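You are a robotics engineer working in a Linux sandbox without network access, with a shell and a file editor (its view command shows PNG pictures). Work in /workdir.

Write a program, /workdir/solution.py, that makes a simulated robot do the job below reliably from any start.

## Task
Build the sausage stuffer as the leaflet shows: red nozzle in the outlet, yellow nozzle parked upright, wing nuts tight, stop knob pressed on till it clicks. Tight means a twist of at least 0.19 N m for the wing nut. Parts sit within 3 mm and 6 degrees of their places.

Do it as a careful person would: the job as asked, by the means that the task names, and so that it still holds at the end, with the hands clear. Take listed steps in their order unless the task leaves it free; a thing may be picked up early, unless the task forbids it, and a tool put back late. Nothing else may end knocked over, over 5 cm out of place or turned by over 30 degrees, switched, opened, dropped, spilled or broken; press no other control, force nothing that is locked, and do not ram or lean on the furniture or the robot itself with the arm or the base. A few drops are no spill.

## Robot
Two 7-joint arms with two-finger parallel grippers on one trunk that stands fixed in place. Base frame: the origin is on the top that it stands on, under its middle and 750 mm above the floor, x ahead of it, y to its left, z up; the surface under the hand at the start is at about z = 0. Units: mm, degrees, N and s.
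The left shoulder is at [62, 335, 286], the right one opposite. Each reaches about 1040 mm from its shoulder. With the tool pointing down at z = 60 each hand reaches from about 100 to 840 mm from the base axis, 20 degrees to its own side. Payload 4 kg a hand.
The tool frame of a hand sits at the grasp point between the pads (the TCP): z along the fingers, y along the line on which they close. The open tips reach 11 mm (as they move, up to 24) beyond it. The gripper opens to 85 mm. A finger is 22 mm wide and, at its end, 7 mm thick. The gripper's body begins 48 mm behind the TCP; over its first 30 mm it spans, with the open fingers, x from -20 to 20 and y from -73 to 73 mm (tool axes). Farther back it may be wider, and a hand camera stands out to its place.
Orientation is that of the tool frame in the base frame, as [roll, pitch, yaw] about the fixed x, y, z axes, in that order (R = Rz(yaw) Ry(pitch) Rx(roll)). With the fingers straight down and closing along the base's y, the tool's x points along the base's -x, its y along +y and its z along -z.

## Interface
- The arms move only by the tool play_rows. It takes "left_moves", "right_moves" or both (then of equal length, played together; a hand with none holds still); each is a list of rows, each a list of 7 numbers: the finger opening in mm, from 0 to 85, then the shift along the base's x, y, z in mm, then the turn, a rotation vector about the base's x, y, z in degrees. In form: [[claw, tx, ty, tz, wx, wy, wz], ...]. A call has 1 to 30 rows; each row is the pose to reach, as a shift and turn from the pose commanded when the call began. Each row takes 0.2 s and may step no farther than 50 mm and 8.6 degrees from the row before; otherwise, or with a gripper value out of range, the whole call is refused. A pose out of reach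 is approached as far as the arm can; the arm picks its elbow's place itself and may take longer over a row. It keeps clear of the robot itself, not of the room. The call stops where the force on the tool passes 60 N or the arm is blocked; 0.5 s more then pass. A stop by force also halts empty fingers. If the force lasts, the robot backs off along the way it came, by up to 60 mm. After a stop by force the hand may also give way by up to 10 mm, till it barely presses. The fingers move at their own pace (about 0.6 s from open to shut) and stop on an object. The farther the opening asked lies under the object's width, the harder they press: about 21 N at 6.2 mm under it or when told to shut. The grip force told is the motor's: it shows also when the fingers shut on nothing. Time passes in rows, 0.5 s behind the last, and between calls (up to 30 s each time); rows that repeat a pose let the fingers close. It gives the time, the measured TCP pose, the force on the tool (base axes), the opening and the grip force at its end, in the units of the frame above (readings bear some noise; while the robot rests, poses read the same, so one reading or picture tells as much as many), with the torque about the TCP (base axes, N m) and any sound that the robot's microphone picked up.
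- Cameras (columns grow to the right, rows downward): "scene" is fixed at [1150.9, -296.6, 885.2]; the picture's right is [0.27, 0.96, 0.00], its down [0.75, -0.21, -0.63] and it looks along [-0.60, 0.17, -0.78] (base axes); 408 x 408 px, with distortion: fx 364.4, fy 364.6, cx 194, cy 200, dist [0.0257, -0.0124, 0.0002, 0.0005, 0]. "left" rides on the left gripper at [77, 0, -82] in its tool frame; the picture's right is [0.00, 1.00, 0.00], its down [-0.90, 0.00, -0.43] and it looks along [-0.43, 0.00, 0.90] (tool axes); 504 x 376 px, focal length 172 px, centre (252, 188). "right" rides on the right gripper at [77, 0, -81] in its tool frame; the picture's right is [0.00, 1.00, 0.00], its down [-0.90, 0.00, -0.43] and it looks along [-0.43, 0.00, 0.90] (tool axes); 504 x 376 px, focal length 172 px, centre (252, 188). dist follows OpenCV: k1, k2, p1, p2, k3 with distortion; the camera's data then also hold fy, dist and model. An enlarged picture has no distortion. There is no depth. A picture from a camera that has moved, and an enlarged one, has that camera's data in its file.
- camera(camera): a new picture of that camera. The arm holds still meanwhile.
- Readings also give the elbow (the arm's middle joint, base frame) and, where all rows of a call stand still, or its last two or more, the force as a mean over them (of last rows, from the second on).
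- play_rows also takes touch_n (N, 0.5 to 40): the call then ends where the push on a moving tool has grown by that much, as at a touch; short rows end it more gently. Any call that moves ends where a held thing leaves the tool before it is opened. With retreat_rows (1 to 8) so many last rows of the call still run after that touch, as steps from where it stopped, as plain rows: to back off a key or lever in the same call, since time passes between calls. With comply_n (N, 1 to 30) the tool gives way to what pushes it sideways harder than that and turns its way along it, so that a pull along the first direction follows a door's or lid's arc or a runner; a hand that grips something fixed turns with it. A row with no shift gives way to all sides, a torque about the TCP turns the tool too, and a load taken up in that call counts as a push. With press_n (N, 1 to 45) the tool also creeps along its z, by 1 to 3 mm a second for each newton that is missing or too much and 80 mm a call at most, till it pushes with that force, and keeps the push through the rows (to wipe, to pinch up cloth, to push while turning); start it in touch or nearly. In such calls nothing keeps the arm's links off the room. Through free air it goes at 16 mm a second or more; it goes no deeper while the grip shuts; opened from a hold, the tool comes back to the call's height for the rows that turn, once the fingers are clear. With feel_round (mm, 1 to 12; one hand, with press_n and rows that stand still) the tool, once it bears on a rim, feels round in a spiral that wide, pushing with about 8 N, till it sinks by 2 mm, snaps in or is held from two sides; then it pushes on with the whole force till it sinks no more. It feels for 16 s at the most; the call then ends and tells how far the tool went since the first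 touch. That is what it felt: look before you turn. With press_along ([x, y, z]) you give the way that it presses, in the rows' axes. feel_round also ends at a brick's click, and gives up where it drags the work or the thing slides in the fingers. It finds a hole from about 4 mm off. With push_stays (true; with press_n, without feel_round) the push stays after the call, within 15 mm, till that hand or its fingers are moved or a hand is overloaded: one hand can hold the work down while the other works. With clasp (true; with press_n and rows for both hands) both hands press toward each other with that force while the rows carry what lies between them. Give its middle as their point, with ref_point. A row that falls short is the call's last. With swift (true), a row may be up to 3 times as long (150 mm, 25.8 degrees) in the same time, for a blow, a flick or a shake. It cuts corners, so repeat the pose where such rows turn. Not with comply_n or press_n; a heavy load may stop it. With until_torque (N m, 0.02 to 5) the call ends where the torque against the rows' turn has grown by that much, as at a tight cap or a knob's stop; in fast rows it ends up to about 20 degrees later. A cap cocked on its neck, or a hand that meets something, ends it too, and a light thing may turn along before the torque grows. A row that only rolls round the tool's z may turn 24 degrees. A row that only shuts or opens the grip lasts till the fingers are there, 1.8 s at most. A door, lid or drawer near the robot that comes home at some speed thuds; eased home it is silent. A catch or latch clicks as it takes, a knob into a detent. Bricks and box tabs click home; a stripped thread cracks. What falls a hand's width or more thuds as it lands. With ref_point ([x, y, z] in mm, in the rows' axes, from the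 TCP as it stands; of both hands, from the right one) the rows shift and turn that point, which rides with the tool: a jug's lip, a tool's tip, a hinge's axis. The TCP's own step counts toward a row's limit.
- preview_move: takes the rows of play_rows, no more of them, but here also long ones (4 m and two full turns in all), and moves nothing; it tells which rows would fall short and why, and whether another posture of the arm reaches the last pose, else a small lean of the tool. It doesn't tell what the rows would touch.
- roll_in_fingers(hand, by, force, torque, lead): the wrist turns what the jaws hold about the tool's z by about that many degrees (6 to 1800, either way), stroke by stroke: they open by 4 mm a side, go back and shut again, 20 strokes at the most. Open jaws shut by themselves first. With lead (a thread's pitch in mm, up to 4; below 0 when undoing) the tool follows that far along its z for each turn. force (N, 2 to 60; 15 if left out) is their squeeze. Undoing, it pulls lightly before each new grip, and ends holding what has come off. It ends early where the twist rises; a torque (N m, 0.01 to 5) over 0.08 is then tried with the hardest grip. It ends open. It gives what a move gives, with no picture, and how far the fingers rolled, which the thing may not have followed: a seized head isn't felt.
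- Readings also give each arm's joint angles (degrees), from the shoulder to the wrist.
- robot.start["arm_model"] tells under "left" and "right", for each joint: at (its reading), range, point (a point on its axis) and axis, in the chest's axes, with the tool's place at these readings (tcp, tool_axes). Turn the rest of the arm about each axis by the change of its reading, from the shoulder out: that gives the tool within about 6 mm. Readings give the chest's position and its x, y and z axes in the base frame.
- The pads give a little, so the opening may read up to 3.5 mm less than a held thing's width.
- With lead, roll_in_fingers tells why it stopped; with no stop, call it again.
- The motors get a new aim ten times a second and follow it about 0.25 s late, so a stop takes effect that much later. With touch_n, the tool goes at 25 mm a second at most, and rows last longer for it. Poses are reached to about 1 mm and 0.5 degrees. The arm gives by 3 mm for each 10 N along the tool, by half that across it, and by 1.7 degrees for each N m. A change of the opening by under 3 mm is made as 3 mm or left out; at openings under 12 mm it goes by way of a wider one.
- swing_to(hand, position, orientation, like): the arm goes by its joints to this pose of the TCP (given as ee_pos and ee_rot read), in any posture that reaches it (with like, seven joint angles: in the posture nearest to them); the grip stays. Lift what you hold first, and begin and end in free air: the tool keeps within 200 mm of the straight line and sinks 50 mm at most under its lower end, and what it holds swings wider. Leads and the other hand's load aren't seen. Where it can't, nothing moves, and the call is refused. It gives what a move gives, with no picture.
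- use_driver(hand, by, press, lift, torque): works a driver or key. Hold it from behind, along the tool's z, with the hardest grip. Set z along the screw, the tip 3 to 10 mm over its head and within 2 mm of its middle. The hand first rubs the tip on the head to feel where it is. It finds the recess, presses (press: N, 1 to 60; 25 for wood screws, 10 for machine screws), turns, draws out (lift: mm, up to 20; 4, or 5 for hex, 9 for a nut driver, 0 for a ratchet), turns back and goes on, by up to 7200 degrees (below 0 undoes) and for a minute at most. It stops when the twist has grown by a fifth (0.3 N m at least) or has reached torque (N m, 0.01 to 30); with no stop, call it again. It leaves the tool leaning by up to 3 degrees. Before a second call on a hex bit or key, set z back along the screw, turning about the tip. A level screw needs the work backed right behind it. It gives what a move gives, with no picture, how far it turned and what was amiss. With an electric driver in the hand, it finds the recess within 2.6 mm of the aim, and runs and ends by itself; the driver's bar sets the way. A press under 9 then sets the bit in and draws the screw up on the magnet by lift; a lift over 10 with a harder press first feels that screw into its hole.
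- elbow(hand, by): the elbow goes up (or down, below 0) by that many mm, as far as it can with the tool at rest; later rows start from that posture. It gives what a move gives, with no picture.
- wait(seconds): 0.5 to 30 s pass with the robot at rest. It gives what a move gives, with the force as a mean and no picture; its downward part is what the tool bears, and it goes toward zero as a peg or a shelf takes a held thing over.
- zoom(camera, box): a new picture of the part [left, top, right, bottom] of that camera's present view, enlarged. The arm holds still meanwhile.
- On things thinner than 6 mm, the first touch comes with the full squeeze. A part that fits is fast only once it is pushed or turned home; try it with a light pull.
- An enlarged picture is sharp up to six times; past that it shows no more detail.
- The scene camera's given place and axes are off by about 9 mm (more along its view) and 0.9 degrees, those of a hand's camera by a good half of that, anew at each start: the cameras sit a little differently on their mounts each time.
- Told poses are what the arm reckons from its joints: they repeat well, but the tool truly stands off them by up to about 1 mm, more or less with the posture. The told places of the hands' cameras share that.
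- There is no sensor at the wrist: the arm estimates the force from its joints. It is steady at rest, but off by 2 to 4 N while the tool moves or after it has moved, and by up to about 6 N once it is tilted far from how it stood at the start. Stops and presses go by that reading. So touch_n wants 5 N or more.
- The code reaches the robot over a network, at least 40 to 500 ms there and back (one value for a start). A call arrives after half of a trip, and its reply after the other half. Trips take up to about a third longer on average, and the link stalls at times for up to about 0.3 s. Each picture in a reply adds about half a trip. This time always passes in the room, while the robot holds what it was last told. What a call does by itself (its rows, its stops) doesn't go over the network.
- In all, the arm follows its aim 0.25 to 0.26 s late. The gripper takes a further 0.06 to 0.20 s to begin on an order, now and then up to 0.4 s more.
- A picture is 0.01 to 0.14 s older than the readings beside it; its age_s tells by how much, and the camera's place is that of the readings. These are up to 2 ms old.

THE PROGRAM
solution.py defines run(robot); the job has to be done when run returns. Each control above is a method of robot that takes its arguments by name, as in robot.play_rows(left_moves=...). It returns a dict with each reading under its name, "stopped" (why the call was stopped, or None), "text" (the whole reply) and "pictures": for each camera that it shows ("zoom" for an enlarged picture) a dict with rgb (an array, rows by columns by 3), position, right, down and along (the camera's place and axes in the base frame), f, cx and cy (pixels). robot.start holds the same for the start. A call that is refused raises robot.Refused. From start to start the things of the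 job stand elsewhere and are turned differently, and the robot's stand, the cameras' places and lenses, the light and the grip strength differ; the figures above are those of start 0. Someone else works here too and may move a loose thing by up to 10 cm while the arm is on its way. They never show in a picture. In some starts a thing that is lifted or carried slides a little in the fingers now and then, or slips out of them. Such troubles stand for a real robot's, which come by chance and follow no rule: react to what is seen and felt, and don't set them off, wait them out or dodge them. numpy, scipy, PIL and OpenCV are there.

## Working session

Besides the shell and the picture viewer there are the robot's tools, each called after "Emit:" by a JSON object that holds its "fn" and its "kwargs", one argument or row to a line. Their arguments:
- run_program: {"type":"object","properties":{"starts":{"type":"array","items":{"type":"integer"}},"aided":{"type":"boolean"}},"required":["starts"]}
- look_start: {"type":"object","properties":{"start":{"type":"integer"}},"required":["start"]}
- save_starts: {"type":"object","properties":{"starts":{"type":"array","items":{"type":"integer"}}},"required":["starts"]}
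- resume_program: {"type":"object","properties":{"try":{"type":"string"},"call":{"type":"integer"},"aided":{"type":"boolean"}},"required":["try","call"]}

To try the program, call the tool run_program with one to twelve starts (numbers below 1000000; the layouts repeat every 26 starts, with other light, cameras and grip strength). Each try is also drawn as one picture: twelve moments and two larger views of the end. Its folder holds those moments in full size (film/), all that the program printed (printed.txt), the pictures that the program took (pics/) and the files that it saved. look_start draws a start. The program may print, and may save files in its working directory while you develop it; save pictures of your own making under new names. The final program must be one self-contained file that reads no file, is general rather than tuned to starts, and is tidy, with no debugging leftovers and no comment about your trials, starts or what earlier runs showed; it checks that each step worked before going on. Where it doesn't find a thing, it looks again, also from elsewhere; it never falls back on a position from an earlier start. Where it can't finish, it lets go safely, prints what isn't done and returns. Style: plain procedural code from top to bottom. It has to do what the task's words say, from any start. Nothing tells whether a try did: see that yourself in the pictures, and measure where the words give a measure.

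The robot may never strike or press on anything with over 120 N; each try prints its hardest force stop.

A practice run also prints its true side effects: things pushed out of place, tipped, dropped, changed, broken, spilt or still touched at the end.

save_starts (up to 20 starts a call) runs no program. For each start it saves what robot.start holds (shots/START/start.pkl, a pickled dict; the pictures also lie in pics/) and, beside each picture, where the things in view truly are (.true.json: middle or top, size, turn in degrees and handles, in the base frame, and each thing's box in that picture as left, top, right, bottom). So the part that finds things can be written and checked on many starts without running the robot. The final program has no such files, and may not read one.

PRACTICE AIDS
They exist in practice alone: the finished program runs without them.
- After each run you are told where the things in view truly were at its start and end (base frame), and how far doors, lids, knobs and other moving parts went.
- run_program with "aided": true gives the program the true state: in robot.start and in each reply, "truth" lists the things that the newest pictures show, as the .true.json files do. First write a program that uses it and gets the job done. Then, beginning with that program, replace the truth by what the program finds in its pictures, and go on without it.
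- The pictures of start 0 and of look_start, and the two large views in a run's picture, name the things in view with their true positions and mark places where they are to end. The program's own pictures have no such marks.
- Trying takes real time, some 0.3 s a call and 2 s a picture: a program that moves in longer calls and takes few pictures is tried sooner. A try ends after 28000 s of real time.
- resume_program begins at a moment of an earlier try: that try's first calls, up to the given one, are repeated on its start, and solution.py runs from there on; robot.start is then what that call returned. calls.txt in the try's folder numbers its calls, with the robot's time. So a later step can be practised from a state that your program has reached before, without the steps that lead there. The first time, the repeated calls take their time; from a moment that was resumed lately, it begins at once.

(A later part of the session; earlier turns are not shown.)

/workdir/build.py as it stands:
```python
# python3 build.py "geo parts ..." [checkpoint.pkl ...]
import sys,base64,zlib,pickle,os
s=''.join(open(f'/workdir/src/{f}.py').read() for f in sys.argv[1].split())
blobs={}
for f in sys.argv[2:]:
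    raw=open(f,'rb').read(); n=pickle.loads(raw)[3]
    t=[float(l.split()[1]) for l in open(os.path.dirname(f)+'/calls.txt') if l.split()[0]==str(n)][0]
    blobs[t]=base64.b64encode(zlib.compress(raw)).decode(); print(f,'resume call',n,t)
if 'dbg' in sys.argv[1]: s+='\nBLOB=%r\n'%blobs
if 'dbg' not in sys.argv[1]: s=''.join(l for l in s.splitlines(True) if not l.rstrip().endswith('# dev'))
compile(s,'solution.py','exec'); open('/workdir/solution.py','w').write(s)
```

```bash
cd /workdir && cat src/scene.py; cat src/grip.py
```

```text
# ---------------------------------------------------------------- getting to know the scene

PARTS = ("head", "barrel", "piston", "crank", "red nozzle", "yellow nozzle", "gasket", "fork",
         "washer 1", "washer 2", "knob", "nut 1", "nut 2")
SWEEPS = {  # for each twist of the camera, where along the board it stops for pictures
    0: (-360, -180, 0, 180, 360), 55: (-430, -270, -90, 90, 270, 430), -55: (-400, -200, 0, 200, 400)}


def kind_of(name):
    return name.rstrip(" 12")


def wake(robot):
    """Notes where the cameras ride and brings both arms into their plain posture."""
    STATE["robot"], STATE["reading"] = robot, robot.start
    for hand in HANDS:
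        CAMERAS[hand] = dict(shape=[], pose=np.eye(4))
        pic = as_picture(hand, robot.start["pictures"][hand])
        STATE["mount"][hand] = inv(tool(hand)) @ pic["told"], pic["f"], pic["centre"], np.array(pic["rgb"].shape[1::-1])
    for hand in HANDS:
        swing_home(hand)


def over(hand, point, height, side):
    """A tool pose whose camera, on the side given as a heading, looks down on a point from about that height."""
    return raised(hand, shift(*point) @ pointing_down(side) @ shift(0.1 * height - 77, 0, 82 - height), 0)


def nearer_hand(point):
    return min(HANDS, key=lambda hand: norm((point - SHOULDERS[hand])[:2]) - 100 * (hand == STATE["active"]))


def view_pads(hand):
    """Sets a hand's camera roughly right by its own pads. Gives the pictures and the pads as a thing."""
    pics = [look(hand, apply(tool(hand), [0, side * (width(hand) / 2 + 4), -6]), 30) for side in (-1, 1)]
    return pics, calibrate_on_pads(hand, pics)


def find_bed(hand):
    """Looks for the stuffer's bed from high above, at one place of the table after the other."""
    plane = lattice((120, -650), (950, 650), 6) + BOARD_THICK * Z
    for point in ((450, 0, 0), (450, 280, 0), (400, -180, 0), (620, 100, 0)):
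        travel(hand, over(hand, point, 500, -20))
        bed, sure = find("bed", [look(hand, point, 320)], plane)
        if sure > LIKELY:
            WORLD["bed"] = dict(bed, seat=np.eye(4))
            return
    raise Trouble("the stuffer's bed was not found")


def calibrate(hand, pad_pics, pads):
    """Sets a hand's camera right by its own pads and by the bed seen from two sides."""
    bed, pics = WORLD["bed"], []
    centre = apply(bed["pose"], [15, 0, 60])
    for side in (-35, 35):
        T = shift(*bed["pose"][:3, 3]) @ pointing_down(heading(centre - SHOULDERS[hand]) + side)
        travel(hand, raised(hand, T, 345))
        pics.append(look(hand, centre, 120))
    narrow_down(bed, pics, 16, (X, Y), None, Z, 8)
    fit([([bed], [5, 5, 2, 0.05, 0.05, 2]), ([CAMERAS[hand]], [1, 1, 1, 0.5, 0.5, 0.5]), ([pads], [0.05] * 6)],
        pad_pics + pics, (3, 2, 1, 0.5, 0.25, 0.15))
    bed["pose"] = shift(*bed["pose"][:3, 3]) @ turn(z=heading(bed["pose"][:3, 0]))
    note(hand, 'cam', p6(CAMERAS[hand]['pose']), 'bed', p6(bed['pose']), match(bed, pics), match(pads, pad_pics))  # dev
    if match(bed, pics) < LIKELY:
        raise Trouble(f"the {hand} camera does not show the bed where it was found")


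def share_of(hand, stops):
    """Those of some stops along the board that lie nearer to this hand."""
    frame = WORLD.get("board", WORLD["bed"])["pose"]
    return [along for along in stops if nearer_hand(apply(frame, [along, 0, 0])) == hand]


def survey(hand, stops, twist=0):
    """Close and wide pictures from above of the board and its surroundings, taken at stops along its length."""
    frame, close, wide = WORLD.get("board", WORLD["bed"])["pose"], [], []
    side = min((wrap(heading(way * frame[:3, 1])) for way in (-1, 1)), key=abs)
    for along in stops:
        travel(hand, over(hand, apply(frame, [along, -45, 0]), 470, side + twist))
        close += [look(hand, apply(frame, [along, across, 0]), 155) for across in (-150, 60)]
        wide.append(look(hand, frame[:3, 3], 2000))
    return close, wide


def find_parts(pics):
    """Finds the parts in pictures of the whole board. A weak find of a small part counts only after all clear ones."""
    for first_round, name in product((True, False), PARTS):
        small = kind_of(name) in SMALL
        if name not in WORLD and (first_round or small):
            thing, sure = find(kind_of(name), pics, board_plane())
            note('found', name, sure, inbed(thing['pose']))  # dev
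            if sure > (0.8 if small and first_round else LIKELY):
                tipped = thing["pose"][2, 2] < 0.99
                WORLD[name] = dict(thing, doubtful=(sure < 0.8 or tipped) if small else sure < 0.65)


def explore():
    """Sets both cameras right and finds the bed, the board, the leaflet and the parts."""
    close, wide, stops = [], [], set(SWEEPS[0])
    WORLD.clear()
    for hand in HANDS:
        travel(hand, over(hand, (450, 0, 0), 500, -20 if hand == "left" else 20))
        CAMERAS[hand]["pose"] = np.eye(4)
        pads = view_pads(hand)
        if "bed" not in WORLD:
            find_bed(hand)
        calibrate(hand, *pads)
        mine = share_of(hand, stops) if hand == HANDS[0] else list(stops)
        stops -= set(mine)
        more = survey(hand, sorted(mine, key=abs))
        close, wide = close + more[0], wide + more[1]
    board, sure = find_board(wide)
    if sure < LIKELY:
        raise Trouble("the board was not found")
    WORLD["board"], WORLD["holders"] = board, new_thing("holders", board["pose"])
    leaflet, sure = find("leaflet", wide, board_plane(400, 10))
    note('leaflet', sure, inbed(leaflet['pose']))  # dev
    if sure > LIKELY:
        WORLD["leaflet"] = leaflet
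    find_parts(close)
    STATE["last seen"] = {name: None for name in PARTS if name not in WORLD and kind_of(name) not in SMALL}
    for pic in close: shot(pic, [WORLD[n] for n in PARTS if n in WORLD], 'survey')  # dev


def search_views(last):
    """Sets of pictures, taken as they are needed: round a part's last place, then of the board from several sides."""
    if last is not None:
        point, hand, pics = last * [1, 1, 0], nearer_hand(last), []
        for twist in (-30, 30):
            travel(hand, over(hand, point, 440, heading(point - SHOULDERS[hand]) + twist))
            pics.append(look(hand, point, 170))
        yield pics
    for twist, stops in SWEEPS.items():
        shares = {hand: share_of(hand, stops) for hand in HANDS}
        yield [pic for hand in HANDS for pic in survey(hand, shares[hand], twist)[0]]


def search(name, pics, not_at):
    """Searches pictures for a part and looks at each likely place from near by. Tells whether it was found."""
    for _ in range(3):
        thing, sure = find(kind_of(name), pics, board_plane(), not_at)
        note('found', name, sure, inbed(thing['pose'])); [shot(pic, [thing], 'search') for pic in pics[:2]]  # dev
        if sure < 0.4:
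            break
        WORLD[name] = thing
        if look_closer(name):
            return True
        not_at.append(STATE["last seen"].pop(name))
    return False


def forget(name):
    """Takes a part out of the model, so that it is searched for."""
    STATE["last seen"][name] = middle(WORLD.pop(name))


# ---------------------------------------------------------------- close looks

def best_view(point, earlier):
    """The hand and tool pose for a near view of a point, from off the stuffer and unlike the earlier pictures."""
    outward = (point - WORLD["bed"]["pose"][:3, 3]) * [1, 1, 0]
    outward = outward / max(40, norm(outward) / 2.4)
    sights = [(pic["pose"][:3, 3] - point) * [1, 1, 0] for pic in earlier]
    options = []
    for hand, side, height in product(HANDS, range(0, 360, 30), (115, 260)):
        T = raised(hand, shift(*point) @ pointing_down(side) @ shift(80, 0, -height), 0)
        cost = pose_cost(hand, [T], 85)
        if cost is not None:
            alike = sum(np.exp(-angle_between(T[:3, 0], sight) / 40) for sight in sights)
            far = norm(apply(inv(T), point) - [-80, 0, 115])
            cost = cost + 5 * alike + far / 20 - T[:3, 0] @ outward + 0.7 * (hand != STATE["active"])
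            options.append((cost, hand, T))
    if not options:
        raise Trouble("no camera gets a view of it")
    _, hand, T = best_of(options)
    STATE["opening"][hand] = 85
    return hand, T


def near_views(thing):
    """Pictures of a thing's place from near by and from two sides."""
    pics = []
    for _ in range(2):
        hand, T = best_view(middle(thing), pics)
        travel(hand, T)
        pics.append(look(hand, middle(thing), size(thing) + 35))
    return pics


def look_closer(name):
    """Looks for a part from near by, where it is thought to be. Tells whether it is there."""
    spot, pics = middle(WORLD[name]), near_views(WORLD[name])
    thing = WORLD.pop(name)
    sure = 0 if thing["kind"] in SMALL else settle(thing, pics, 10)
    if sure < 0.7:
        thing, sure = find(thing["kind"], pics, board_plane(), near=spot)
    note('closer', name, sure, inbed(thing['pose'])); [shot(pic, [thing], 'closer') for pic in pics]  # dev
    if sure > LIKELY:
        WORLD[name] = dict(thing, doubtful=False)
    else:
        STATE["last seen"][name] = spot
    return name in WORLD


def best_fit(thing, pics, options):
    """Keeps that of some (bonus, pose) options which the pictures bear out best. Gives its match."""
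    scored = []
    for bonus, thing["pose"] in options:
        scored.append((match(thing, pics) + bonus, bonus, thing["pose"]))
    score, bonus, thing["pose"] = max(scored, key=lambda option: option[0])
    return score - bonus


def at_rest(thing, eye):
    """The poses, seen alike from the eye, in which a thing lies on the floor or its holder."""
    kind, T = thing["kind"], thing["pose"]
    centre, up, usual = middle(thing), T[2, :3], RESTS[kind][0][2, :3]
    if kind in ROUND:
        usual = apply(turn(z=heading(up) - heading(usual)), usual)
    if angle_between(up, usual) < 6 and kind != "fork":
        T = about(centre, tip_onto(T[:3, :3] @ usual, Z)) @ T
    ray = (eye - centre) / (eye - centre)[2]
    rises = [floor - lowest(kind, T) for floor in floors_for(kind, centre)]
    return [shift(*ray * rise) @ T for rise in rises if abs(rise) < 14]


def settle(thing, pics, reach):
    """Fits a thing that lies about to close pictures of it. Gives the match."""
    options = []
    for bonus, thing["pose"] in [(0.0, thing["pose"])] + [(0.05, T) for T in at_rest(thing, aim(pics[0]))]:
        narrow_down(thing, pics, reach, (X, Y), middle(thing), Z, reach)
        fit([([thing], [1.5, 1.5, 0.5, 0.6, 0.6, 3])], pics, (0.6, 0.35, 0.2))
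        options += [(bonus, T) for T in look_alikes(thing)]
    if best_fit(thing, pics, options) < 1:
        fit([([thing], [3, 3, 3, 8, 8, 8])], pics, (1.5, 1, 0.7, 0.5, 0.3, 0.2))
        options.append((-0.08, thing["pose"]))
    return best_fit(thing, pics, options)


def settle_held(thing, pics):
    """Fits the pose of a thing in the fingers, where it may have slid or swung. Gives the match."""
    start, sigma = thing["pose"], [0.6, 0.4, 0.6, 0.8, 1.5, 0.8]
    fit([([thing], sigma)], pics, (0.8, 0.5, 0.3, 0.2))
    options = [(0.0, thing["pose"])]
    covered = thing["kind"] == "nut" and width(thing["hand"]) < 8  # held by a wing, it hardly shows past the pads
    for good, reach, swing, bonus in ((1.05, 4, 5, -0.06), (0.8, 14, 35, -0.15)):
        if best_fit(thing, pics, options) < good and not covered:
            thing["pose"] = start
            narrow_down(thing, pics, reach, (X, Z), 12 * Z, Y, swing)
            fit([([thing], np.multiply(sigma, 3))], pics, (1, 0.6, 0.35, 0.2, 0.2))
            options.append((bonus, thing["pose"]))
    return best_fit(thing, pics, options)


def assembly():
    """The bed and the parts that are on it."""
    return [WORLD["bed"]] + [thing for thing in WORLD.values() if "seat" in thing and thing["kind"] != "bed"]


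def follow_bed():
    """Moves the parts that are on the bed along with its pose."""
    for thing in assembly():
        thing["pose"] = WORLD["bed"]["pose"] @ thing["seat"]


def fit_bed(pics):
    """Fits the bed, with all that is on it, to pictures. Keeps that, and tells so, if they show it clearly."""
    bed, start = WORLD["bed"], WORLD["bed"]["pose"]
    follow_bed()
    fit([(assembly(), [1.2, 1.2, 0.6, 0.01, 0.01, 0.6])], pics, (1.5, 0.8, 0.4, 0.25))
    note('bed', p6(inv(start) @ bed['pose']), match(bed, pics), in_view(bed, pics[0]))  # dev
    if match(bed, pics) > 0.6 and in_view(bed, pics[0]) > 150:
        return True
    shot(pics[0], assembly(), 'bed')  # dev
    bed["pose"] = start
    follow_bed()
    return False


def find_bed_again(hand):
    """Looks at the bed from above; where it has moved, it is searched for."""
    bed, start = WORLD["bed"], WORLD["bed"]["pose"]
    centre = apply(start, [15, 0, 90])
    for side, height, reach in ((0, 345, 10), (50, 380, 110), (-50, 400, 130)):
        T = shift(*start[:3, 3]) @ pointing_down(heading(centre - SHOULDERS[hand]) + side)
        travel(hand, raised(hand, T @ shift(x=-30), height))
        pics = [look(hand, centre, 130)]
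        if fit_bed(pics):
            return
        pics.append(look(hand, centre, 260))
        whole = new_thing("bed", start)
        others = {name: WORLD.pop(name) for name in list(WORLD) if "seat" in WORLD[name]}
        narrow_down(whole, pics, reach, (X, Y), None, Z, reach / 3 + 5)
        WORLD.update(others)
        bed["pose"] = whole["pose"]
        if fit_bed(pics):
            return
        bed["pose"] = start
        follow_bed()
    raise Trouble("the bed does not show where it stood")


def arrive(hand, goal):
    """Takes a hand to a pose at the stuffer, and makes sure where the stuffer stands."""
    goal = inv(WORLD["bed"]["pose"]) @ goal
    travel(hand, WORLD["bed"]["pose"] @ goal)
    if not fit_bed([look(hand, apply(WORLD["bed"]["pose"], [15, 0, 90]), 130)]):
        find_bed_again(hand)
        travel(hand, WORLD["bed"]["pose"] @ goal)


# ---------------------------------------------------------------- choosing grips

SPINS = [turn(z=angle) for angle in range(0, 360, 15)]
HALF_TURNS = [np.eye(4), turn(z=180)]
LEANS = (0, 15, 30, 45, 60)
BOTH_WAYS = (0, 15, -15, 30, -30, 45, -45)


def grips(point, approach, closing, span, bite, tilts=(0,), spare=14, cost=0.0):
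    """Grips that pinch span mm at a point of a part, the tips going bite mm past it, tilted about the closing line.

    Those that have the camera below the part, once it is stood up, cost more."""
    frame = shift(*point)
    frame[:3, :3] = np.column_stack([np.cross(closing, approach), closing, approach])
    found = []
    for tilt, flip in product(tilts, HALF_TURNS):
        T = frame @ turn(y=tilt) @ shift(z=bite - tip_reach(span)) @ flip
        extra = 2 * (abs(tilt) > 65 and T[2, 0] < 0)
        found.append(dict(pose=T, span=span, opening=min(span + spare, 85), cost=cost + abs(tilt) / 25 + extra))
    return found


def hub_grips(roll):
    """Grips across the crank's hub that come from the side of its arm, rolled about the hub's axis."""
    approach, closing = apply(turn(z=roll), [Y, X])
    return grips((0, 0, 10), approach, closing, 26, 5.5, (0, 15, -15, 30, -30), 12, (roll % 180 > 0) / 3)


GRIPS = {  # those with which a part can go to its place
    "gasket": grips((0, 40, 3), -Z, Y, 7, 2.4, (0,), 17),
    "barrel": grips((0, 0, 105), -Z, Y, 80, 10, LEANS),
    "piston": grips((0, 0, 170), -Z, Y, 11.8, 13, LEANS, 22),
    "head": grips((0, 0, 40), -Z, Y, 42, 12, BOTH_WAYS),
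    "washer": grips((0, 0, 2), -Z, Y, 23, 4.5) + grips((0, 0, 2), -Z, Y, 23, 2.7, cost=3),
    "nut": grips((0, 0, 6), -Z, X, 18, 4.5, (0,), 14) + grips((0, 0, 6), -Z, X, 18, 4.5, (0,), 7, 1),
    "knob": grips((0, 0, 12), -Z, Y, 26, 4, (0, 15, 30)),
    "crank": [grip for roll in (0, 12, -12, 180, 168, 192) for grip in hub_grips(roll)]
    + grips((0, 0, 12), X, Y, 26, 5.5, (0, 15, -15), 12),
    "red nozzle": grips((0, 0, 62), -X, Y, 21.6, 7, BOTH_WAYS),
    "fork": grips((0, 0, 60), -Z, Y, 26, 9, BOTH_WAYS) + grips((0, 0, 48), -Z, Y, 26, -4.7, (45, -45), cost=4)
    + grips((0, 0, 50), -Z, Y, 26, -1.4, (60, -60), cost=4),
    "yellow nozzle": grips((0, 0, 102), -Z, Y, 13, 12, LEANS, 20),
}
SPARE_GRIPS = {  # further ones, to fetch a part nearer or to stand it up
    "gasket": grips((0, 40, 3), -Z, Y, 7, -1, (15, -15, 30, -30), 18),
    "barrel": grips((0, 0, 70), -Z, Y, 80, 8, (45, 60, 90)) + grips((0, 39, 110), -Z, Y, 2.4, 12, BOTH_WAYS, 22, 1),
    "piston": grips((0, 0, 80), -Z, Y, 11.8, 9, (45, 60, 75, 100), 22),
    "head": [],
    "washer": grips((0, 0, 2), -Z, Y, 23, 0, (15, 30)),
    "nut": grips((0, 0, 7), -Z, X, 18, 3, BOTH_WAYS[1:] + (60, -60, 90, -90, 120, -120, 145, -145, 180))
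    + [grip for y in (14, -14) for grip in grips((0, y, 17), -Z, X, 4, 3, (0, 20, -20, 40, -40, 60, -60), 12, 1)],
    "knob": grips((0, 0, 12), -Z, Y, 26, 4, (45, 60, 75, 90, 120, 145)),
    "crank": [grip for side in (Y, -Y) for grip in grips((50, 0, 26), side, Z, 5.5, 5, BOTH_WAYS, 16, 1)],
    "red nozzle": [],
    "fork": grips((0, 0, 28), -Z, Y, 48, 2.6, (90, -90), 12),
    "yellow nozzle": grips((0, 0, 72), -Z, Y, 13, 5, (45, 60, 75, 97), 20),
}
WING_GRIPS = (  # tilt, height, bite and cost of grips across the wings of a nut that lies on its side
    (90, 7, 8.8, 0), (75, 8, 7.3, 2), (60, 10, 5.7, 5), (45, 12, 4.0, 8), (120, 19, 5.7, 4))


def all_grips(thing):
    """Every grip on a thing. A nut that lies on its side is also taken across its wings, or else along its bore."""
    found = GRIPS[thing["kind"]] + SPARE_GRIPS[thing["kind"]]
    up = placed(thing, tools())[2, :3]
    if thing["kind"] == "nut" and abs(up[0]) > 0.8:
        level = unit(np.cross(Z, up))
        span = np.abs(level) @ [4, 38, 0]
        for tilt, height, bite, cost in WING_GRIPS:
            found = found + grips((0, 0, height), -Z, level, span, bite, (tilt, -tilt), 12, cost)
        found = found + grips((0, 0, 10), np.cross(Z, level), Z, 20, 7, (0, 20, -20), 12, 12)
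    return found


def rolled_up(nut):
    """The pose of a nut that lay on its side, once fingers shutting across its wings have rolled it onto one."""
    T = nut["pose"]
    up, axis = T[2, :2], T[:3, 2]
    tipped = shift(*-6 * axis) @ about(T[:3, 3], turn(*33 * np.cross(axis, Z))) @ T
    return tipped @ turn(z=heading(up) - heading(np.sign(up) * [0.36, 0.93]))


def symmetries(kind):
    """The spins about its own z that leave a thing as it is."""
    return SPINS if kind in ROUND else HALF_TURNS if kind in ("nut", "fork") else [np.eye(4)]


def middle(thing):
    return apply(placed(thing, tools()), np.mean(bounds(thing), axis=0))


def spun_like(T, side):
    """The pose T, spun about its own z till its x comes as near as it can to the direction side."""
    return T @ turn(z=heading(side @ T[:3, :2]))


def facing_up(thing):
    """A thing's pose; a round one is spun so that the side from which it is gripped is on top."""
    return spun_like(thing["pose"], Z) if thing["kind"] in ROUND else thing["pose"]


def pose_cost(hand, poses, opening, skip=(), slack=0.0):
    """How unwelcome a set of tool poses is: for strain, lean and things nearby. None where they can't be taken."""
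    lean = angle_between(poses[0][:3, 2], -Z)
    if lean > 66:
        return None
    worst = np.max([strains(hand, T) for T in poses], axis=0)
    if worst.max() > 1:
        return None
    room = clearances(hand, poses, opening, skip)
    if room.min() < -slack:
        return None
    return 2 * worst @ worst + (lean / 35) ** 2 + 2 * np.exp(-room / 5).sum()


def best_of(options):
    """The cheapest of some options that begin with their cost; a cost of None rules an option out."""
    return min((option for option in options if option[0] is not None), key=lambda option: option[0], default=None)


def best_pick(hand, thing, grip):
    """The cost of taking a thing with a grip, and the thing's pose (spun by its symmetry) that it is best taken at."""
    poses = [facing_up(thing) @ spin for spin in symmetries(thing["kind"])]
    return best_of((pose_cost(hand, [T @ grip["pose"] @ shift(z=back) for back in (0, -20, -45)], grip["opening"],
                              slack=STATE["slack"]), T) for T in poses)


def best_put(hand, thing, grip, goals, back, slack=0.0):
    """The cost of setting a thing down with a grip, coming from back, and the best of the (cost, pose) goals."""
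    ways = [[shift(*back * share) @ T @ grip["pose"] for share in (0, 0.5, 1)] for _, T in goals]
    costs = [pose_cost(hand, poses, grip["span"] + 8, [thing], slack) for poses in ways]
    return best_of((cost + extra, T) for cost, (extra, T) in zip(costs, goals) if cost is not None)


def choose(thing, allowed, goals, back):
    """The hand, grip and pick pose with which a thing is best taken to one of the goals; None if there is none."""
    best = None
    for grip, hand in product(sorted(allowed, key=lambda grip: grip["cost"]), HANDS):
        cost = grip["cost"] + (0.3 if STATE["active"] not in (None, hand) else 0)
        if best and cost > best["cost"] - 0.5:
            continue
        pick = best_pick(hand, thing, grip)
        put = pick and best_put(hand, thing, grip, goals, back)
        if put and (not best or cost + pick[0] + put[0] < best["cost"]):
            best = dict(cost=cost + pick[0] + put[0], hand=hand, grip=grip, pick=pick[1])
    return best


def free_spots(thing):
    """Some (cost, place) where a thing can be set down on the board: within easy reach, and off the stuffer."""
    radius = min(size(thing), 60)
    places = board_plane(-radius, 25).reshape(-1, 3)
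    room = np.min([distance(other["shape"], apply(inv(other["pose"]), places + height * Z)) for height in (8, 70)
                   for other in WORLD.values() if other is not thing and other["kind"] != "board"], axis=0) - radius
    reach = np.max([abs(norm((places - SHOULDERS[hand])[:, :2]) - 480) for hand in HANDS], axis=0)
    u, v, _ = apply(inv(WORLD["bed"]["pose"]), places).T
    lane = ramp(np.hypot(u - np.clip(u, -60, 200), v), 150, 90)
    cost = np.where(room > 12, reach / 60 + 6 * np.exp(-room / 25) + 6 * lane, np.inf)
    spots = []
    while len(spots) < 7 and np.isfinite(cost.min()):
        spots.append((cost.min() / 3, places[np.argmin(cost)]))
        cost[norm(places - spots[-1][1]) < 80] = np.inf
    return spots


def rest_goals(thing, ways, lift=0):
    """The (cost, pose) goals that have a thing just over a free spot, lying in one of the ways, facing any side."""
    return [(cost + 3 * k, resting(thing["kind"], spin @ R, spot, floor_under(spot) + 3 + lift))
            for cost, spot in free_spots(thing) for k, R in enumerate(ways) for spin in SPINS[::2]]


def leaning_goals(thing):
    """Sets of goals, the best first, that have a held thing as near its usual way up as the hand can lean."""
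    held, usual = shift(*-thing["pose"][:3, 3]) @ thing["pose"], RESTS[thing["kind"]][0][2, :3]
    ways = [(pointing_down(0) @ turn(y=lean) @ held, lift) for lean in BOTH_WAYS + (60, -60) for lift in (0, 5, 10, 24)]
    ways.sort(key=lambda way: angle_between(way[0][2, :3], usual) + 2.5 * way[1])
    return (rest_goals(thing, [R], lift) for R, lift in ways)
```

```bash
cd /workdir && sleep 560; cat /tmp/dry_out.txt; cat /tmp/d1.txt /tmp/d2.txt | cut -c1-200
```

```text
0 clock 766 calls 244 cpu 40 gaR:3.5/0 baR:1.4/0 piR:2.8/14 heR:0.9/0 waR:2.5/0 waR:2.5/0 nuL:5.6/19 nuR:2.9/0 nuR:3.9/0 nuR:2.6/0 knR:2.3/14 crR:7.8/0 reR:1.3/0 foR:2.2/14 yeR:1.0/0
1 clock 702 calls 220 cpu 22 gaR:3.9/0 baR:1.4/0 piR:0.3/0 heR:1.0/0 waR:2.6/0 waR:2.5/0 nuR:2.6/0 nuR:3.9/0 knR:1.8/0 crR:8.1/0 reR:1.6/14 foR:2.2/14 yeL:1.5/0
2 clock 784 calls 249 cpu 49 gaR:4.0/0 baR:1.4/0 piR:0.3/0 heR:0.8/0 waR:2.9/0 waR:2.6/0 nuL:4.4/0 nuL:2.7/0 nuL:18.2/0 closer12 nuR:2.9/0 knL:12.6/0 closer30 knL:1.2/0 crL:9.1/14 reR:1.8/0 foR:2.2/14 yeR:1.0/0
3 clock 691 calls 214 cpu 21 gaR:3.4/0 baR:1.4/0 piR:0.5/0 heR:0.9/0 waL:3.1/0 waL:2.6/0 nuR:2.8/0 nuR:2.5/0 knR:3.2/14 crL:8.5/14 reR:1.9/14 foR:4.2/14 yeR:1.2/0
4 clock 714 calls 229 cpu 46 gaR:4.0/0 baR:1.4/0 piR:0.3/0 heR:1.3/0 waR:2.9/0 waR:2.6/0 nuR:4.4/14 nuR:2.7/0 nuR:2.5/0 knR:1.2/0 crR:8.9/14 reR:1.5/0 foR:2.2/14 yeR:1.0/0
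5 clock 711 calls 225 cpu 20 gaR:3.6/0 baR:1.6/14 piR:3.0/14 heR:0.9/0 waR:2.7/0 waR:2.5/0 nuR:2.5/0 nuL:2.8/0 knR:1.7/0 crR:7.8/0 reR:1.3/0 foR:2.2/14 yeR:0.8/0
6 clock 785 calls 248 cpu 44 gaR:4.2/0 baR:1.4/0 piR:0.3/0 heR:1.0/0 waR:2.9/0 waR:2.6/0 nuR:5.3/19 nuR:2.5/0 nuL:6.2/19 nuR:2.9/0 knL:2.7/14 crR:9.2/0 reR:1.5/0 foR:2.2/14 yeL:1.5/0
7 clock 720 calls 230 cpu 41 gaR:5.2/0 baR:1.4/0 piR:0.8/0 heR:0.9/0 waR:3.4/0 waR:2.8/0 nuR:4.3/14 nuR:2.5/0 nuR:2.6/0 knR:1.8/0 crR:9.1/11 reR:1.3/0 foR:2.2/14 yeR:1.0/0
8 clock 708 calls 225 cpu 27 gaR:4.0/0 baR:1.4/0 piR:0.3/0 heR:0.9/0 waR:2.9/0 waR:2.6/0 nuR:2.5/0 nuR:2.9/0 knL:3.0/14 crR:9.2/14 yeR:1.9/0 reR:1.5/0 foR:2.2/14 yeR:1.0/0
9 clock 677 calls 216 cpu 20 gaR:3.9/0 baR:1.4/0 piR:0.4/0 heR:0.9/0 waR:2.9/0 waR:2.6/0 nuR:3.4/0 nuR:4.9/0 knR:2.6/14 crR:8.9/14 reR:1.5/0 foR:2.2/14 yeR:1.0/0
10 clock 767 calls 242 cpu 52 gaR:4.3/0 baR:1.4/0 piR:0.5/0 heR:0.9/0 waL:3.2/0 waL:2.6/0 nuL:5.5/19 nuL:2.9/0 nuL:5.2/0 nuL:2.7/0 knR:1.4/0 crL:8.4/14 reR:1.9/14 foR:3.4/14 yeL:1.3/0
11 clock 699 calls 217 cpu 19 gaR:5.0/0 baR:1.4/0 piR:1.1/0 heR:0.9/0 waR:2.7/0 waR:2.5/0 nuR:2.6/0 nuR:5.9/0 knR:3.0/14 crR:8.6/14 reL:5.0/14 foR:2.6/14 yeR:1.0/0
12 clock 777 calls 240 cpu 41 gaR:4.1/0 baR:1.4/0 piR:0.5/0 heR:0.9/0 waL:3.2/0 waL:2.6/0 nuL:6.5/37 nuL:2.8/0 nuR:6.0/19 nuL:3.0/0 knL:1.4/0 crL:8.1/14 reR:1.9/14 foR:3.2/14 yeR:3.2/29
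13 clock 747 calls 236 cpu 51 gaR:4.2/0 baR:1.4/0 piR:0.5/0 heR:1.0/0 waR:2.6/0 waR:2.5/0 nuR:3.9/0 nuR:2.9/0 nuL:4.3/12 nuR:3.2/0 knR:2.9/14 crR:7.3/0 reR:1.3/0 foR:2.3/14 yeR:1.0/0
14 clock 715 calls 221 cpu 23 gaR:3.9/0 baR:1.4/0 piR:0.5/0 heR:0.9/0 waL:3.3/0 waL:2.6/0 nuL:2.5/0 nuR:2.8/0 knL:2.4/0 crL:8.1/14 reR:1.9/14 foR:3.2/14 yeL:1.4/0
15 clock 729 calls 227 cpu 40 gaR:3.7/0 baR:1.4/0 piR:0.9/0 heR:0.9/0 waL:3.2/0 waL:2.6/0 nuL:3.9/0 nuL:4.0/0 nuL:2.6/0 knR:1.4/0 crL:8.4/14 reR:1.9/14 foR:3.2/14 yeR:1.0/0
16 clock 731 calls 232 cpu 23 gaR:4.5/0 baR:1.4/0 piR:0.7/0 heR:0.9/0 waR:2.9/0 waR:2.6/0 nuL:3.6/0 nuL:13.7/0 nuL:2.7/0 knR:3.1/14 crR:8.9/14 reR:1.5/0 foR:2.2/14 yeR:1.2/0
17 clock 735 calls 232 cpu 26 gaR:3.8/0 baR:1.4/0 piR:0.3/0 heR:0.9/0 waR:2.6/0 waR:2.5/0 nuL:6.3/19 nuL:2.9/0 nuL:6.0/0 knR:1.5/0 crR:7.8/0 reR:1.3/0 foR:2.2/14 yeR:0.8/0
18 clock 698 calls 219 cpu 21 gaR:3.7/0 baR:1.4/0 piR:1.7/14 heR:0.9/0 waR:2.6/0 waR:2.5/0 nuR:2.6/0 nuR:2.6/0 knL:1.5/0 crL:8.1/14 reR:1.9/14 foR:2.3/14 yeR:1.0/0
19 clock 725 calls 229 cpu 38 gaR:3.9/0 baR:2.7/14 piR:0.3/0 heR:0.9/0 waR:2.6/0 waR:2.5/0 nuL:4.7/0 nuL:4.0/0 nuL:2.6/0 knR:1.4/0 crR:8.2/0 reR:1.6/14 foR:2.2/14 yeR:0.8/0
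20 clock 697 calls 224 cpu 22 gaR:4.0/0 baR:1.4/0 piR:0.3/0 heR:0.9/0 waR:2.9/0 waR:2.6/0 nuR:2.6/0 nuR:3.8/0 knR:1.1/0 crR:8.9/14 yeR:1.9/0 reR:1.5/0 foR:2.2/14 yeR:1.0/0
21 clock 710 calls 219 cpu 20 gaR:4.3/0 baR:1.4/0 piR:0.5/0 heR:0.9/0 waL:3.2/0 waL:2.6/0 nuL:3.3/0 nuR:2.8/0 knR:2.4/14 crL:8.4/14 reR:1.9/14 foR:3.3/14 yeR:1.3/0
22 clock 727 calls 229 cpu 39 gaR:3.3/0 baR:1.4/0 piR:1.7/14 heR:0.9/0 waR:2.5/0 waR:2.5/0 nuR:6.4/19 nuR:2.7/0 nuR:2.6/0 knR:1.3/0 crR:7.2/0 reR:1.2/0 foR:2.2/14 yeR:1.0/0
23 clock 726 calls 228 cpu 47 gaR:3.9/0 baR:1.4/0 piR:0.3/0 heR:0.9/0 waR:2.6/0 waR:2.5/0 nuR:4.6/14 nuR:2.6/0 nuR:2.5/0 knL:1.6/0 crL:8.1/14 reR:1.9/14 foR:2.2/14 yeL:1.6/0
24 clock 707 calls 227 cpu 35 gaR:4.2/0 baR:1.4/0 piR:1.3/14 heR:1.0/0 waR:2.6/0 waR:2.6/0 nuR:3.8/0 nuR:2.6/0 nuR:2.7/0 knR:2.5/14 crR:7.8/0 reR:1.4/0 foR:2.2/14 yeR:1.0/0
25 clock 728 calls 231 cpu 43 gaR:4.0/0 baR:1.4/0 piR:0.3/0 heR:0.9/0 waR:2.9/0 waR:2.6/0 nuR:3.0/0 nuR:5.1/19 nuR:2.7/0 knR:1.4/0 crR:8.9/14 reR:1.6/0 foR:2.2/14 yeR:1.0/0
0 clock 766 calls 244 cpu 40 gaR:3.5/0 baR:1.4/0 piR:2.8/14 heR:0.9/0 waR:2.5/0 waR:2.5/0 nuL:5.6/19 nuR:2.9/0 nuR:3.9/0 nuR:2.6/0 knR:2.3/14 crR:7.8/0 reR:1.3/0 foR:2.2/14 yeR:1.0/0
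1 clock 702 calls 220 cpu 22 gaR:3.9/0 baR:1.4/0 piR:0.3/0 heR:1.0/0 waR:2.6/0 waR:2.5/0 nuR:2.6/0 nuR:3.9/0 knR:1.8/0 crR:8.1/0 reR:1.6/14 foR:2.2/14 yeL:1.5/0
2 clock 784 calls 249 cpu 49 gaR:4.0/0 baR:1.4/0 piR:0.3/0 heR:0.8/0 waR:2.9/0 waR:2.6/0 nuL:4.4/0 nuL:2.7/0 nuL:18.2/0 closer12 nuR:2.9/0 knL:12.6/0 closer30 knL:1.2/0 crL:9.1/14 reR:1.8/0 foR:2.2/14
3 clock 691 calls 214 cpu 21 gaR:3.4/0 baR:1.4/0 piR:0.5/0 heR:0.9/0 waL:3.1/0 waL:2.6/0 nuR:2.8/0 nuR:2.5/0 knR:3.2/14 crL:8.5/14 reR:1.9/14 foR:4.2/14 yeR:1.2/0
4 clock 714 calls 229 cpu 46 gaR:4.0/0 baR:1.4/0 piR:0.3/0 heR:1.3/0 waR:2.9/0 waR:2.6/0 nuR:4.4/14 nuR:2.7/0 nuR:2.5/0 knR:1.2/0 crR:8.9/14 reR:1.5/0 foR:2.2/14 yeR:1.0/0
5 clock 711 calls 225 cpu 20 gaR:3.6/0 baR:1.6/14 piR:3.0/14 heR:0.9/0 waR:2.7/0 waR:2.5/0 nuR:2.5/0 nuL:2.8/0 knR:1.7/0 crR:7.8/0 reR:1.3/0 foR:2.2/14 yeR:0.8/0
6 clock 785 calls 248 cpu 44 gaR:4.2/0 baR:1.4/0 piR:0.3/0 heR:1.0/0 waR:2.9/0 waR:2.6/0 nuR:5.3/19 nuR:2.5/0 nuL:6.2/19 nuR:2.9/0 knL:2.7/14 crR:9.2/0 reR:1.5/0 foR:2.2/14 yeL:1.5/0
7 clock 720 calls 230 cpu 41 gaR:5.2/0 baR:1.4/0 piR:0.8/0 heR:0.9/0 waR:3.4/0 waR:2.8/0 nuR:4.3/14 nuR:2.5/0 nuR:2.6/0 knR:1.8/0 crR:9.1/11 reR:1.3/0 foR:2.2/14 yeR:1.0/0
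8 clock 708 calls 225 cpu 27 gaR:4.0/0 baR:1.4/0 piR:0.3/0 heR:0.9/0 waR:2.9/0 waR:2.6/0 nuR:2.5/0 nuR:2.9/0 knL:3.0/14 crR:9.2/14 yeR:1.9/0 reR:1.5/0 foR:2.2/14 yeR:1.0/0
9 clock 677 calls 216 cpu 20 gaR:3.9/0 baR:1.4/0 piR:0.4/0 heR:0.9/0 waR:2.9/0 waR:2.6/0 nuR:3.4/0 nuR:4.9/0 knR:2.6/14 crR:8.9/14 reR:1.5/0 foR:2.2/14 yeR:1.0/0
10 clock 767 calls 242 cpu 52 gaR:4.3/0 baR:1.4/0 piR:0.5/0 heR:0.9/0 waL:3.2/0 waL:2.6/0 nuL:5.5/19 nuL:2.9/0 nuL:5.2/0 nuL:2.7/0 knR:1.4/0 crL:8.4/14 reR:1.9/14 foR:3.4/14 yeL:1.3/0
11 clock 699 calls 217 cpu 19 gaR:5.0/0 baR:1.4/0 piR:1.1/0 heR:0.9/0 waR:2.7/0 waR:2.5/0 nuR:2.6/0 nuR:5.9/0 knR:3.0/14 crR:8.6/14 reL:5.0/14 foR:2.6/14 yeR:1.0/0
12 clock 777 calls 240 cpu 41 gaR:4.1/0 baR:1.4/0 piR:0.5/0 heR:0.9/0 waL:3.2/0 waL:2.6/0 nuL:6.5/37 nuL:2.8/0 nuR:6.0/19 nuL:3.0/0 knL:1.4/0 crL:8.1/14 reR:1.9/14 foR:3.2/14 yeR:3.2/29
13 clock 747 calls 236 cpu 51 gaR:4.2/0 baR:1.4/0 piR:0.5/0 heR:1.0/0 waR:2.6/0 waR:2.5/0 nuR:3.9/0 nuR:2.9/0 nuL:4.3/12 nuR:3.2/0 knR:2.9/14 crR:7.3/0 reR:1.3/0 foR:2.3/14 yeR:1.0/0
14 clock 715 calls 221 cpu 23 gaR:3.9/0 baR:1.4/0 piR:0.5/0 heR:0.9/0 waL:3.3/0 waL:2.6/0 nuL:2.5/0 nuR:2.8/0 knL:2.4/0 crL:8.1/14 reR:1.9/14 foR:3.2/14 yeL:1.4/0
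15 clock 729 calls 227 cpu 40 gaR:3.7/0 baR:1.4/0 piR:0.9/0 heR:0.9/0 waL:3.2/0 waL:2.6/0 nuL:3.9/0 nuL:4.0/0 nuL:2.6/0 knR:1.4/0 crL:8.4/14 reR:1.9/14 foR:3.2/14 yeR:1.0/0
16 clock 731 calls 232 cpu 23 gaR:4.5/0 baR:1.4/0 piR:0.7/0 heR:0.9/0 waR:2.9/0 waR:2.6/0 nuL:3.6/0 nuL:13.7/0 nuL:2.7/0 knR:3.1/14 crR:8.9/14 reR:1.5/0 foR:2.2/14 yeR:1.2/0
17 clock 735 calls 232 cpu 26 gaR:3.8/0 baR:1.4/0 piR:0.3/0 heR:0.9/0 waR:2.6/0 waR:2.5/0 nuL:6.3/19 nuL:2.9/0 nuL:6.0/0 knR:1.5/0 crR:7.8/0 reR:1.3/0 foR:2.2/14 yeR:0.8/0
18 clock 698 calls 219 cpu 21 gaR:3.7/0 baR:1.4/0 piR:1.7/14 heR:0.9/0 waR:2.6/0 waR:2.5/0 nuR:2.6/0 nuR:2.6/0 knL:1.5/0 crL:8.1/14 reR:1.9/14 foR:2.3/14 yeR:1.0/0
19 clock 725 calls 229 cpu 38 gaR:3.9/0 baR:2.7/14 piR:0.3/0 heR:0.9/0 waR:2.6/0 waR:2.5/0 nuL:4.7/0 nuL:4.0/0 nuL:2.6/0 knR:1.4/0 crR:8.2/0 reR:1.6/14 foR:2.2/14 yeR:0.8/0
20 clock 697 calls 224 cpu 22 gaR:4.0/0 baR:1.4/0 piR:0.3/0 heR:0.9/0 waR:2.9/0 waR:2.6/0 nuR:2.6/0 nuR:3.8/0 knR:1.1/0 crR:8.9/14 yeR:1.9/0 reR:1.5/0 foR:2.2/14 yeR:1.0/0
21 clock 710 calls 219 cpu 20 gaR:4.3/0 baR:1.4/0 piR:0.5/0 heR:0.9/0 waL:3.2/0 waL:2.6/0 nuL:3.3/0 nuR:2.8/0 knR:2.4/14 crL:8.4/14 reR:1.9/14 foR:3.3/14 yeR:1.3/0
22 clock 727 calls 229 cpu 39 gaR:3.3/0 baR:1.4/0 piR:1.7/14 heR:0.9/0 waR:2.5/0 waR:2.5/0 nuR:6.4/19 nuR:2.7/0 nuR:2.6/0 knR:1.3/0 crR:7.2/0 reR:1.2/0 foR:2.2/14 yeR:1.0/0
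23 clock 726 calls 228 cpu 47 gaR:3.9/0 baR:1.4/0 piR:0.3/0 heR:0.9/0 waR:2.6/0 waR:2.5/0 nuR:4.6/14 nuR:2.6/0 nuR:2.5/0 knL:1.6/0 crL:8.1/14 reR:1.9/14 foR:2.2/14 yeL:1.6/0
24 clock 707 calls 227 cpu 35 gaR:4.2/0 baR:1.4/0 piR:1.3/14 heR:1.0/0 waR:2.6/0 waR:2.6/0 nuR:3.8/0 nuR:2.6/0 nuR:2.7/0 knR:2.5/14 crR:7.8/0 reR:1.4/0 foR:2.2/14 yeR:1.0/0
25 clock 728 calls 231 cpu 43 gaR:4.0/0 baR:1.4/0 piR:0.3/0 heR:0.9/0 waR:2.9/0 waR:2.6/0 nuR:3.0/0 nuR:5.1/19 nuR:2.7/0 knR:1.4/0 crR:8.9/14 reR:1.6/0 foR:2.2/14 yeR:1.0/0
```

```bash
cd /workdir && python3 build.py "geo parts see find arm grip scene job dbg" && python3 -c "import ast;ast.parse(open('solution.py').read())" && wc -l solution.py && rm -rf src_039 && cp -r src src_039
```

```text
2486 solution.py
```

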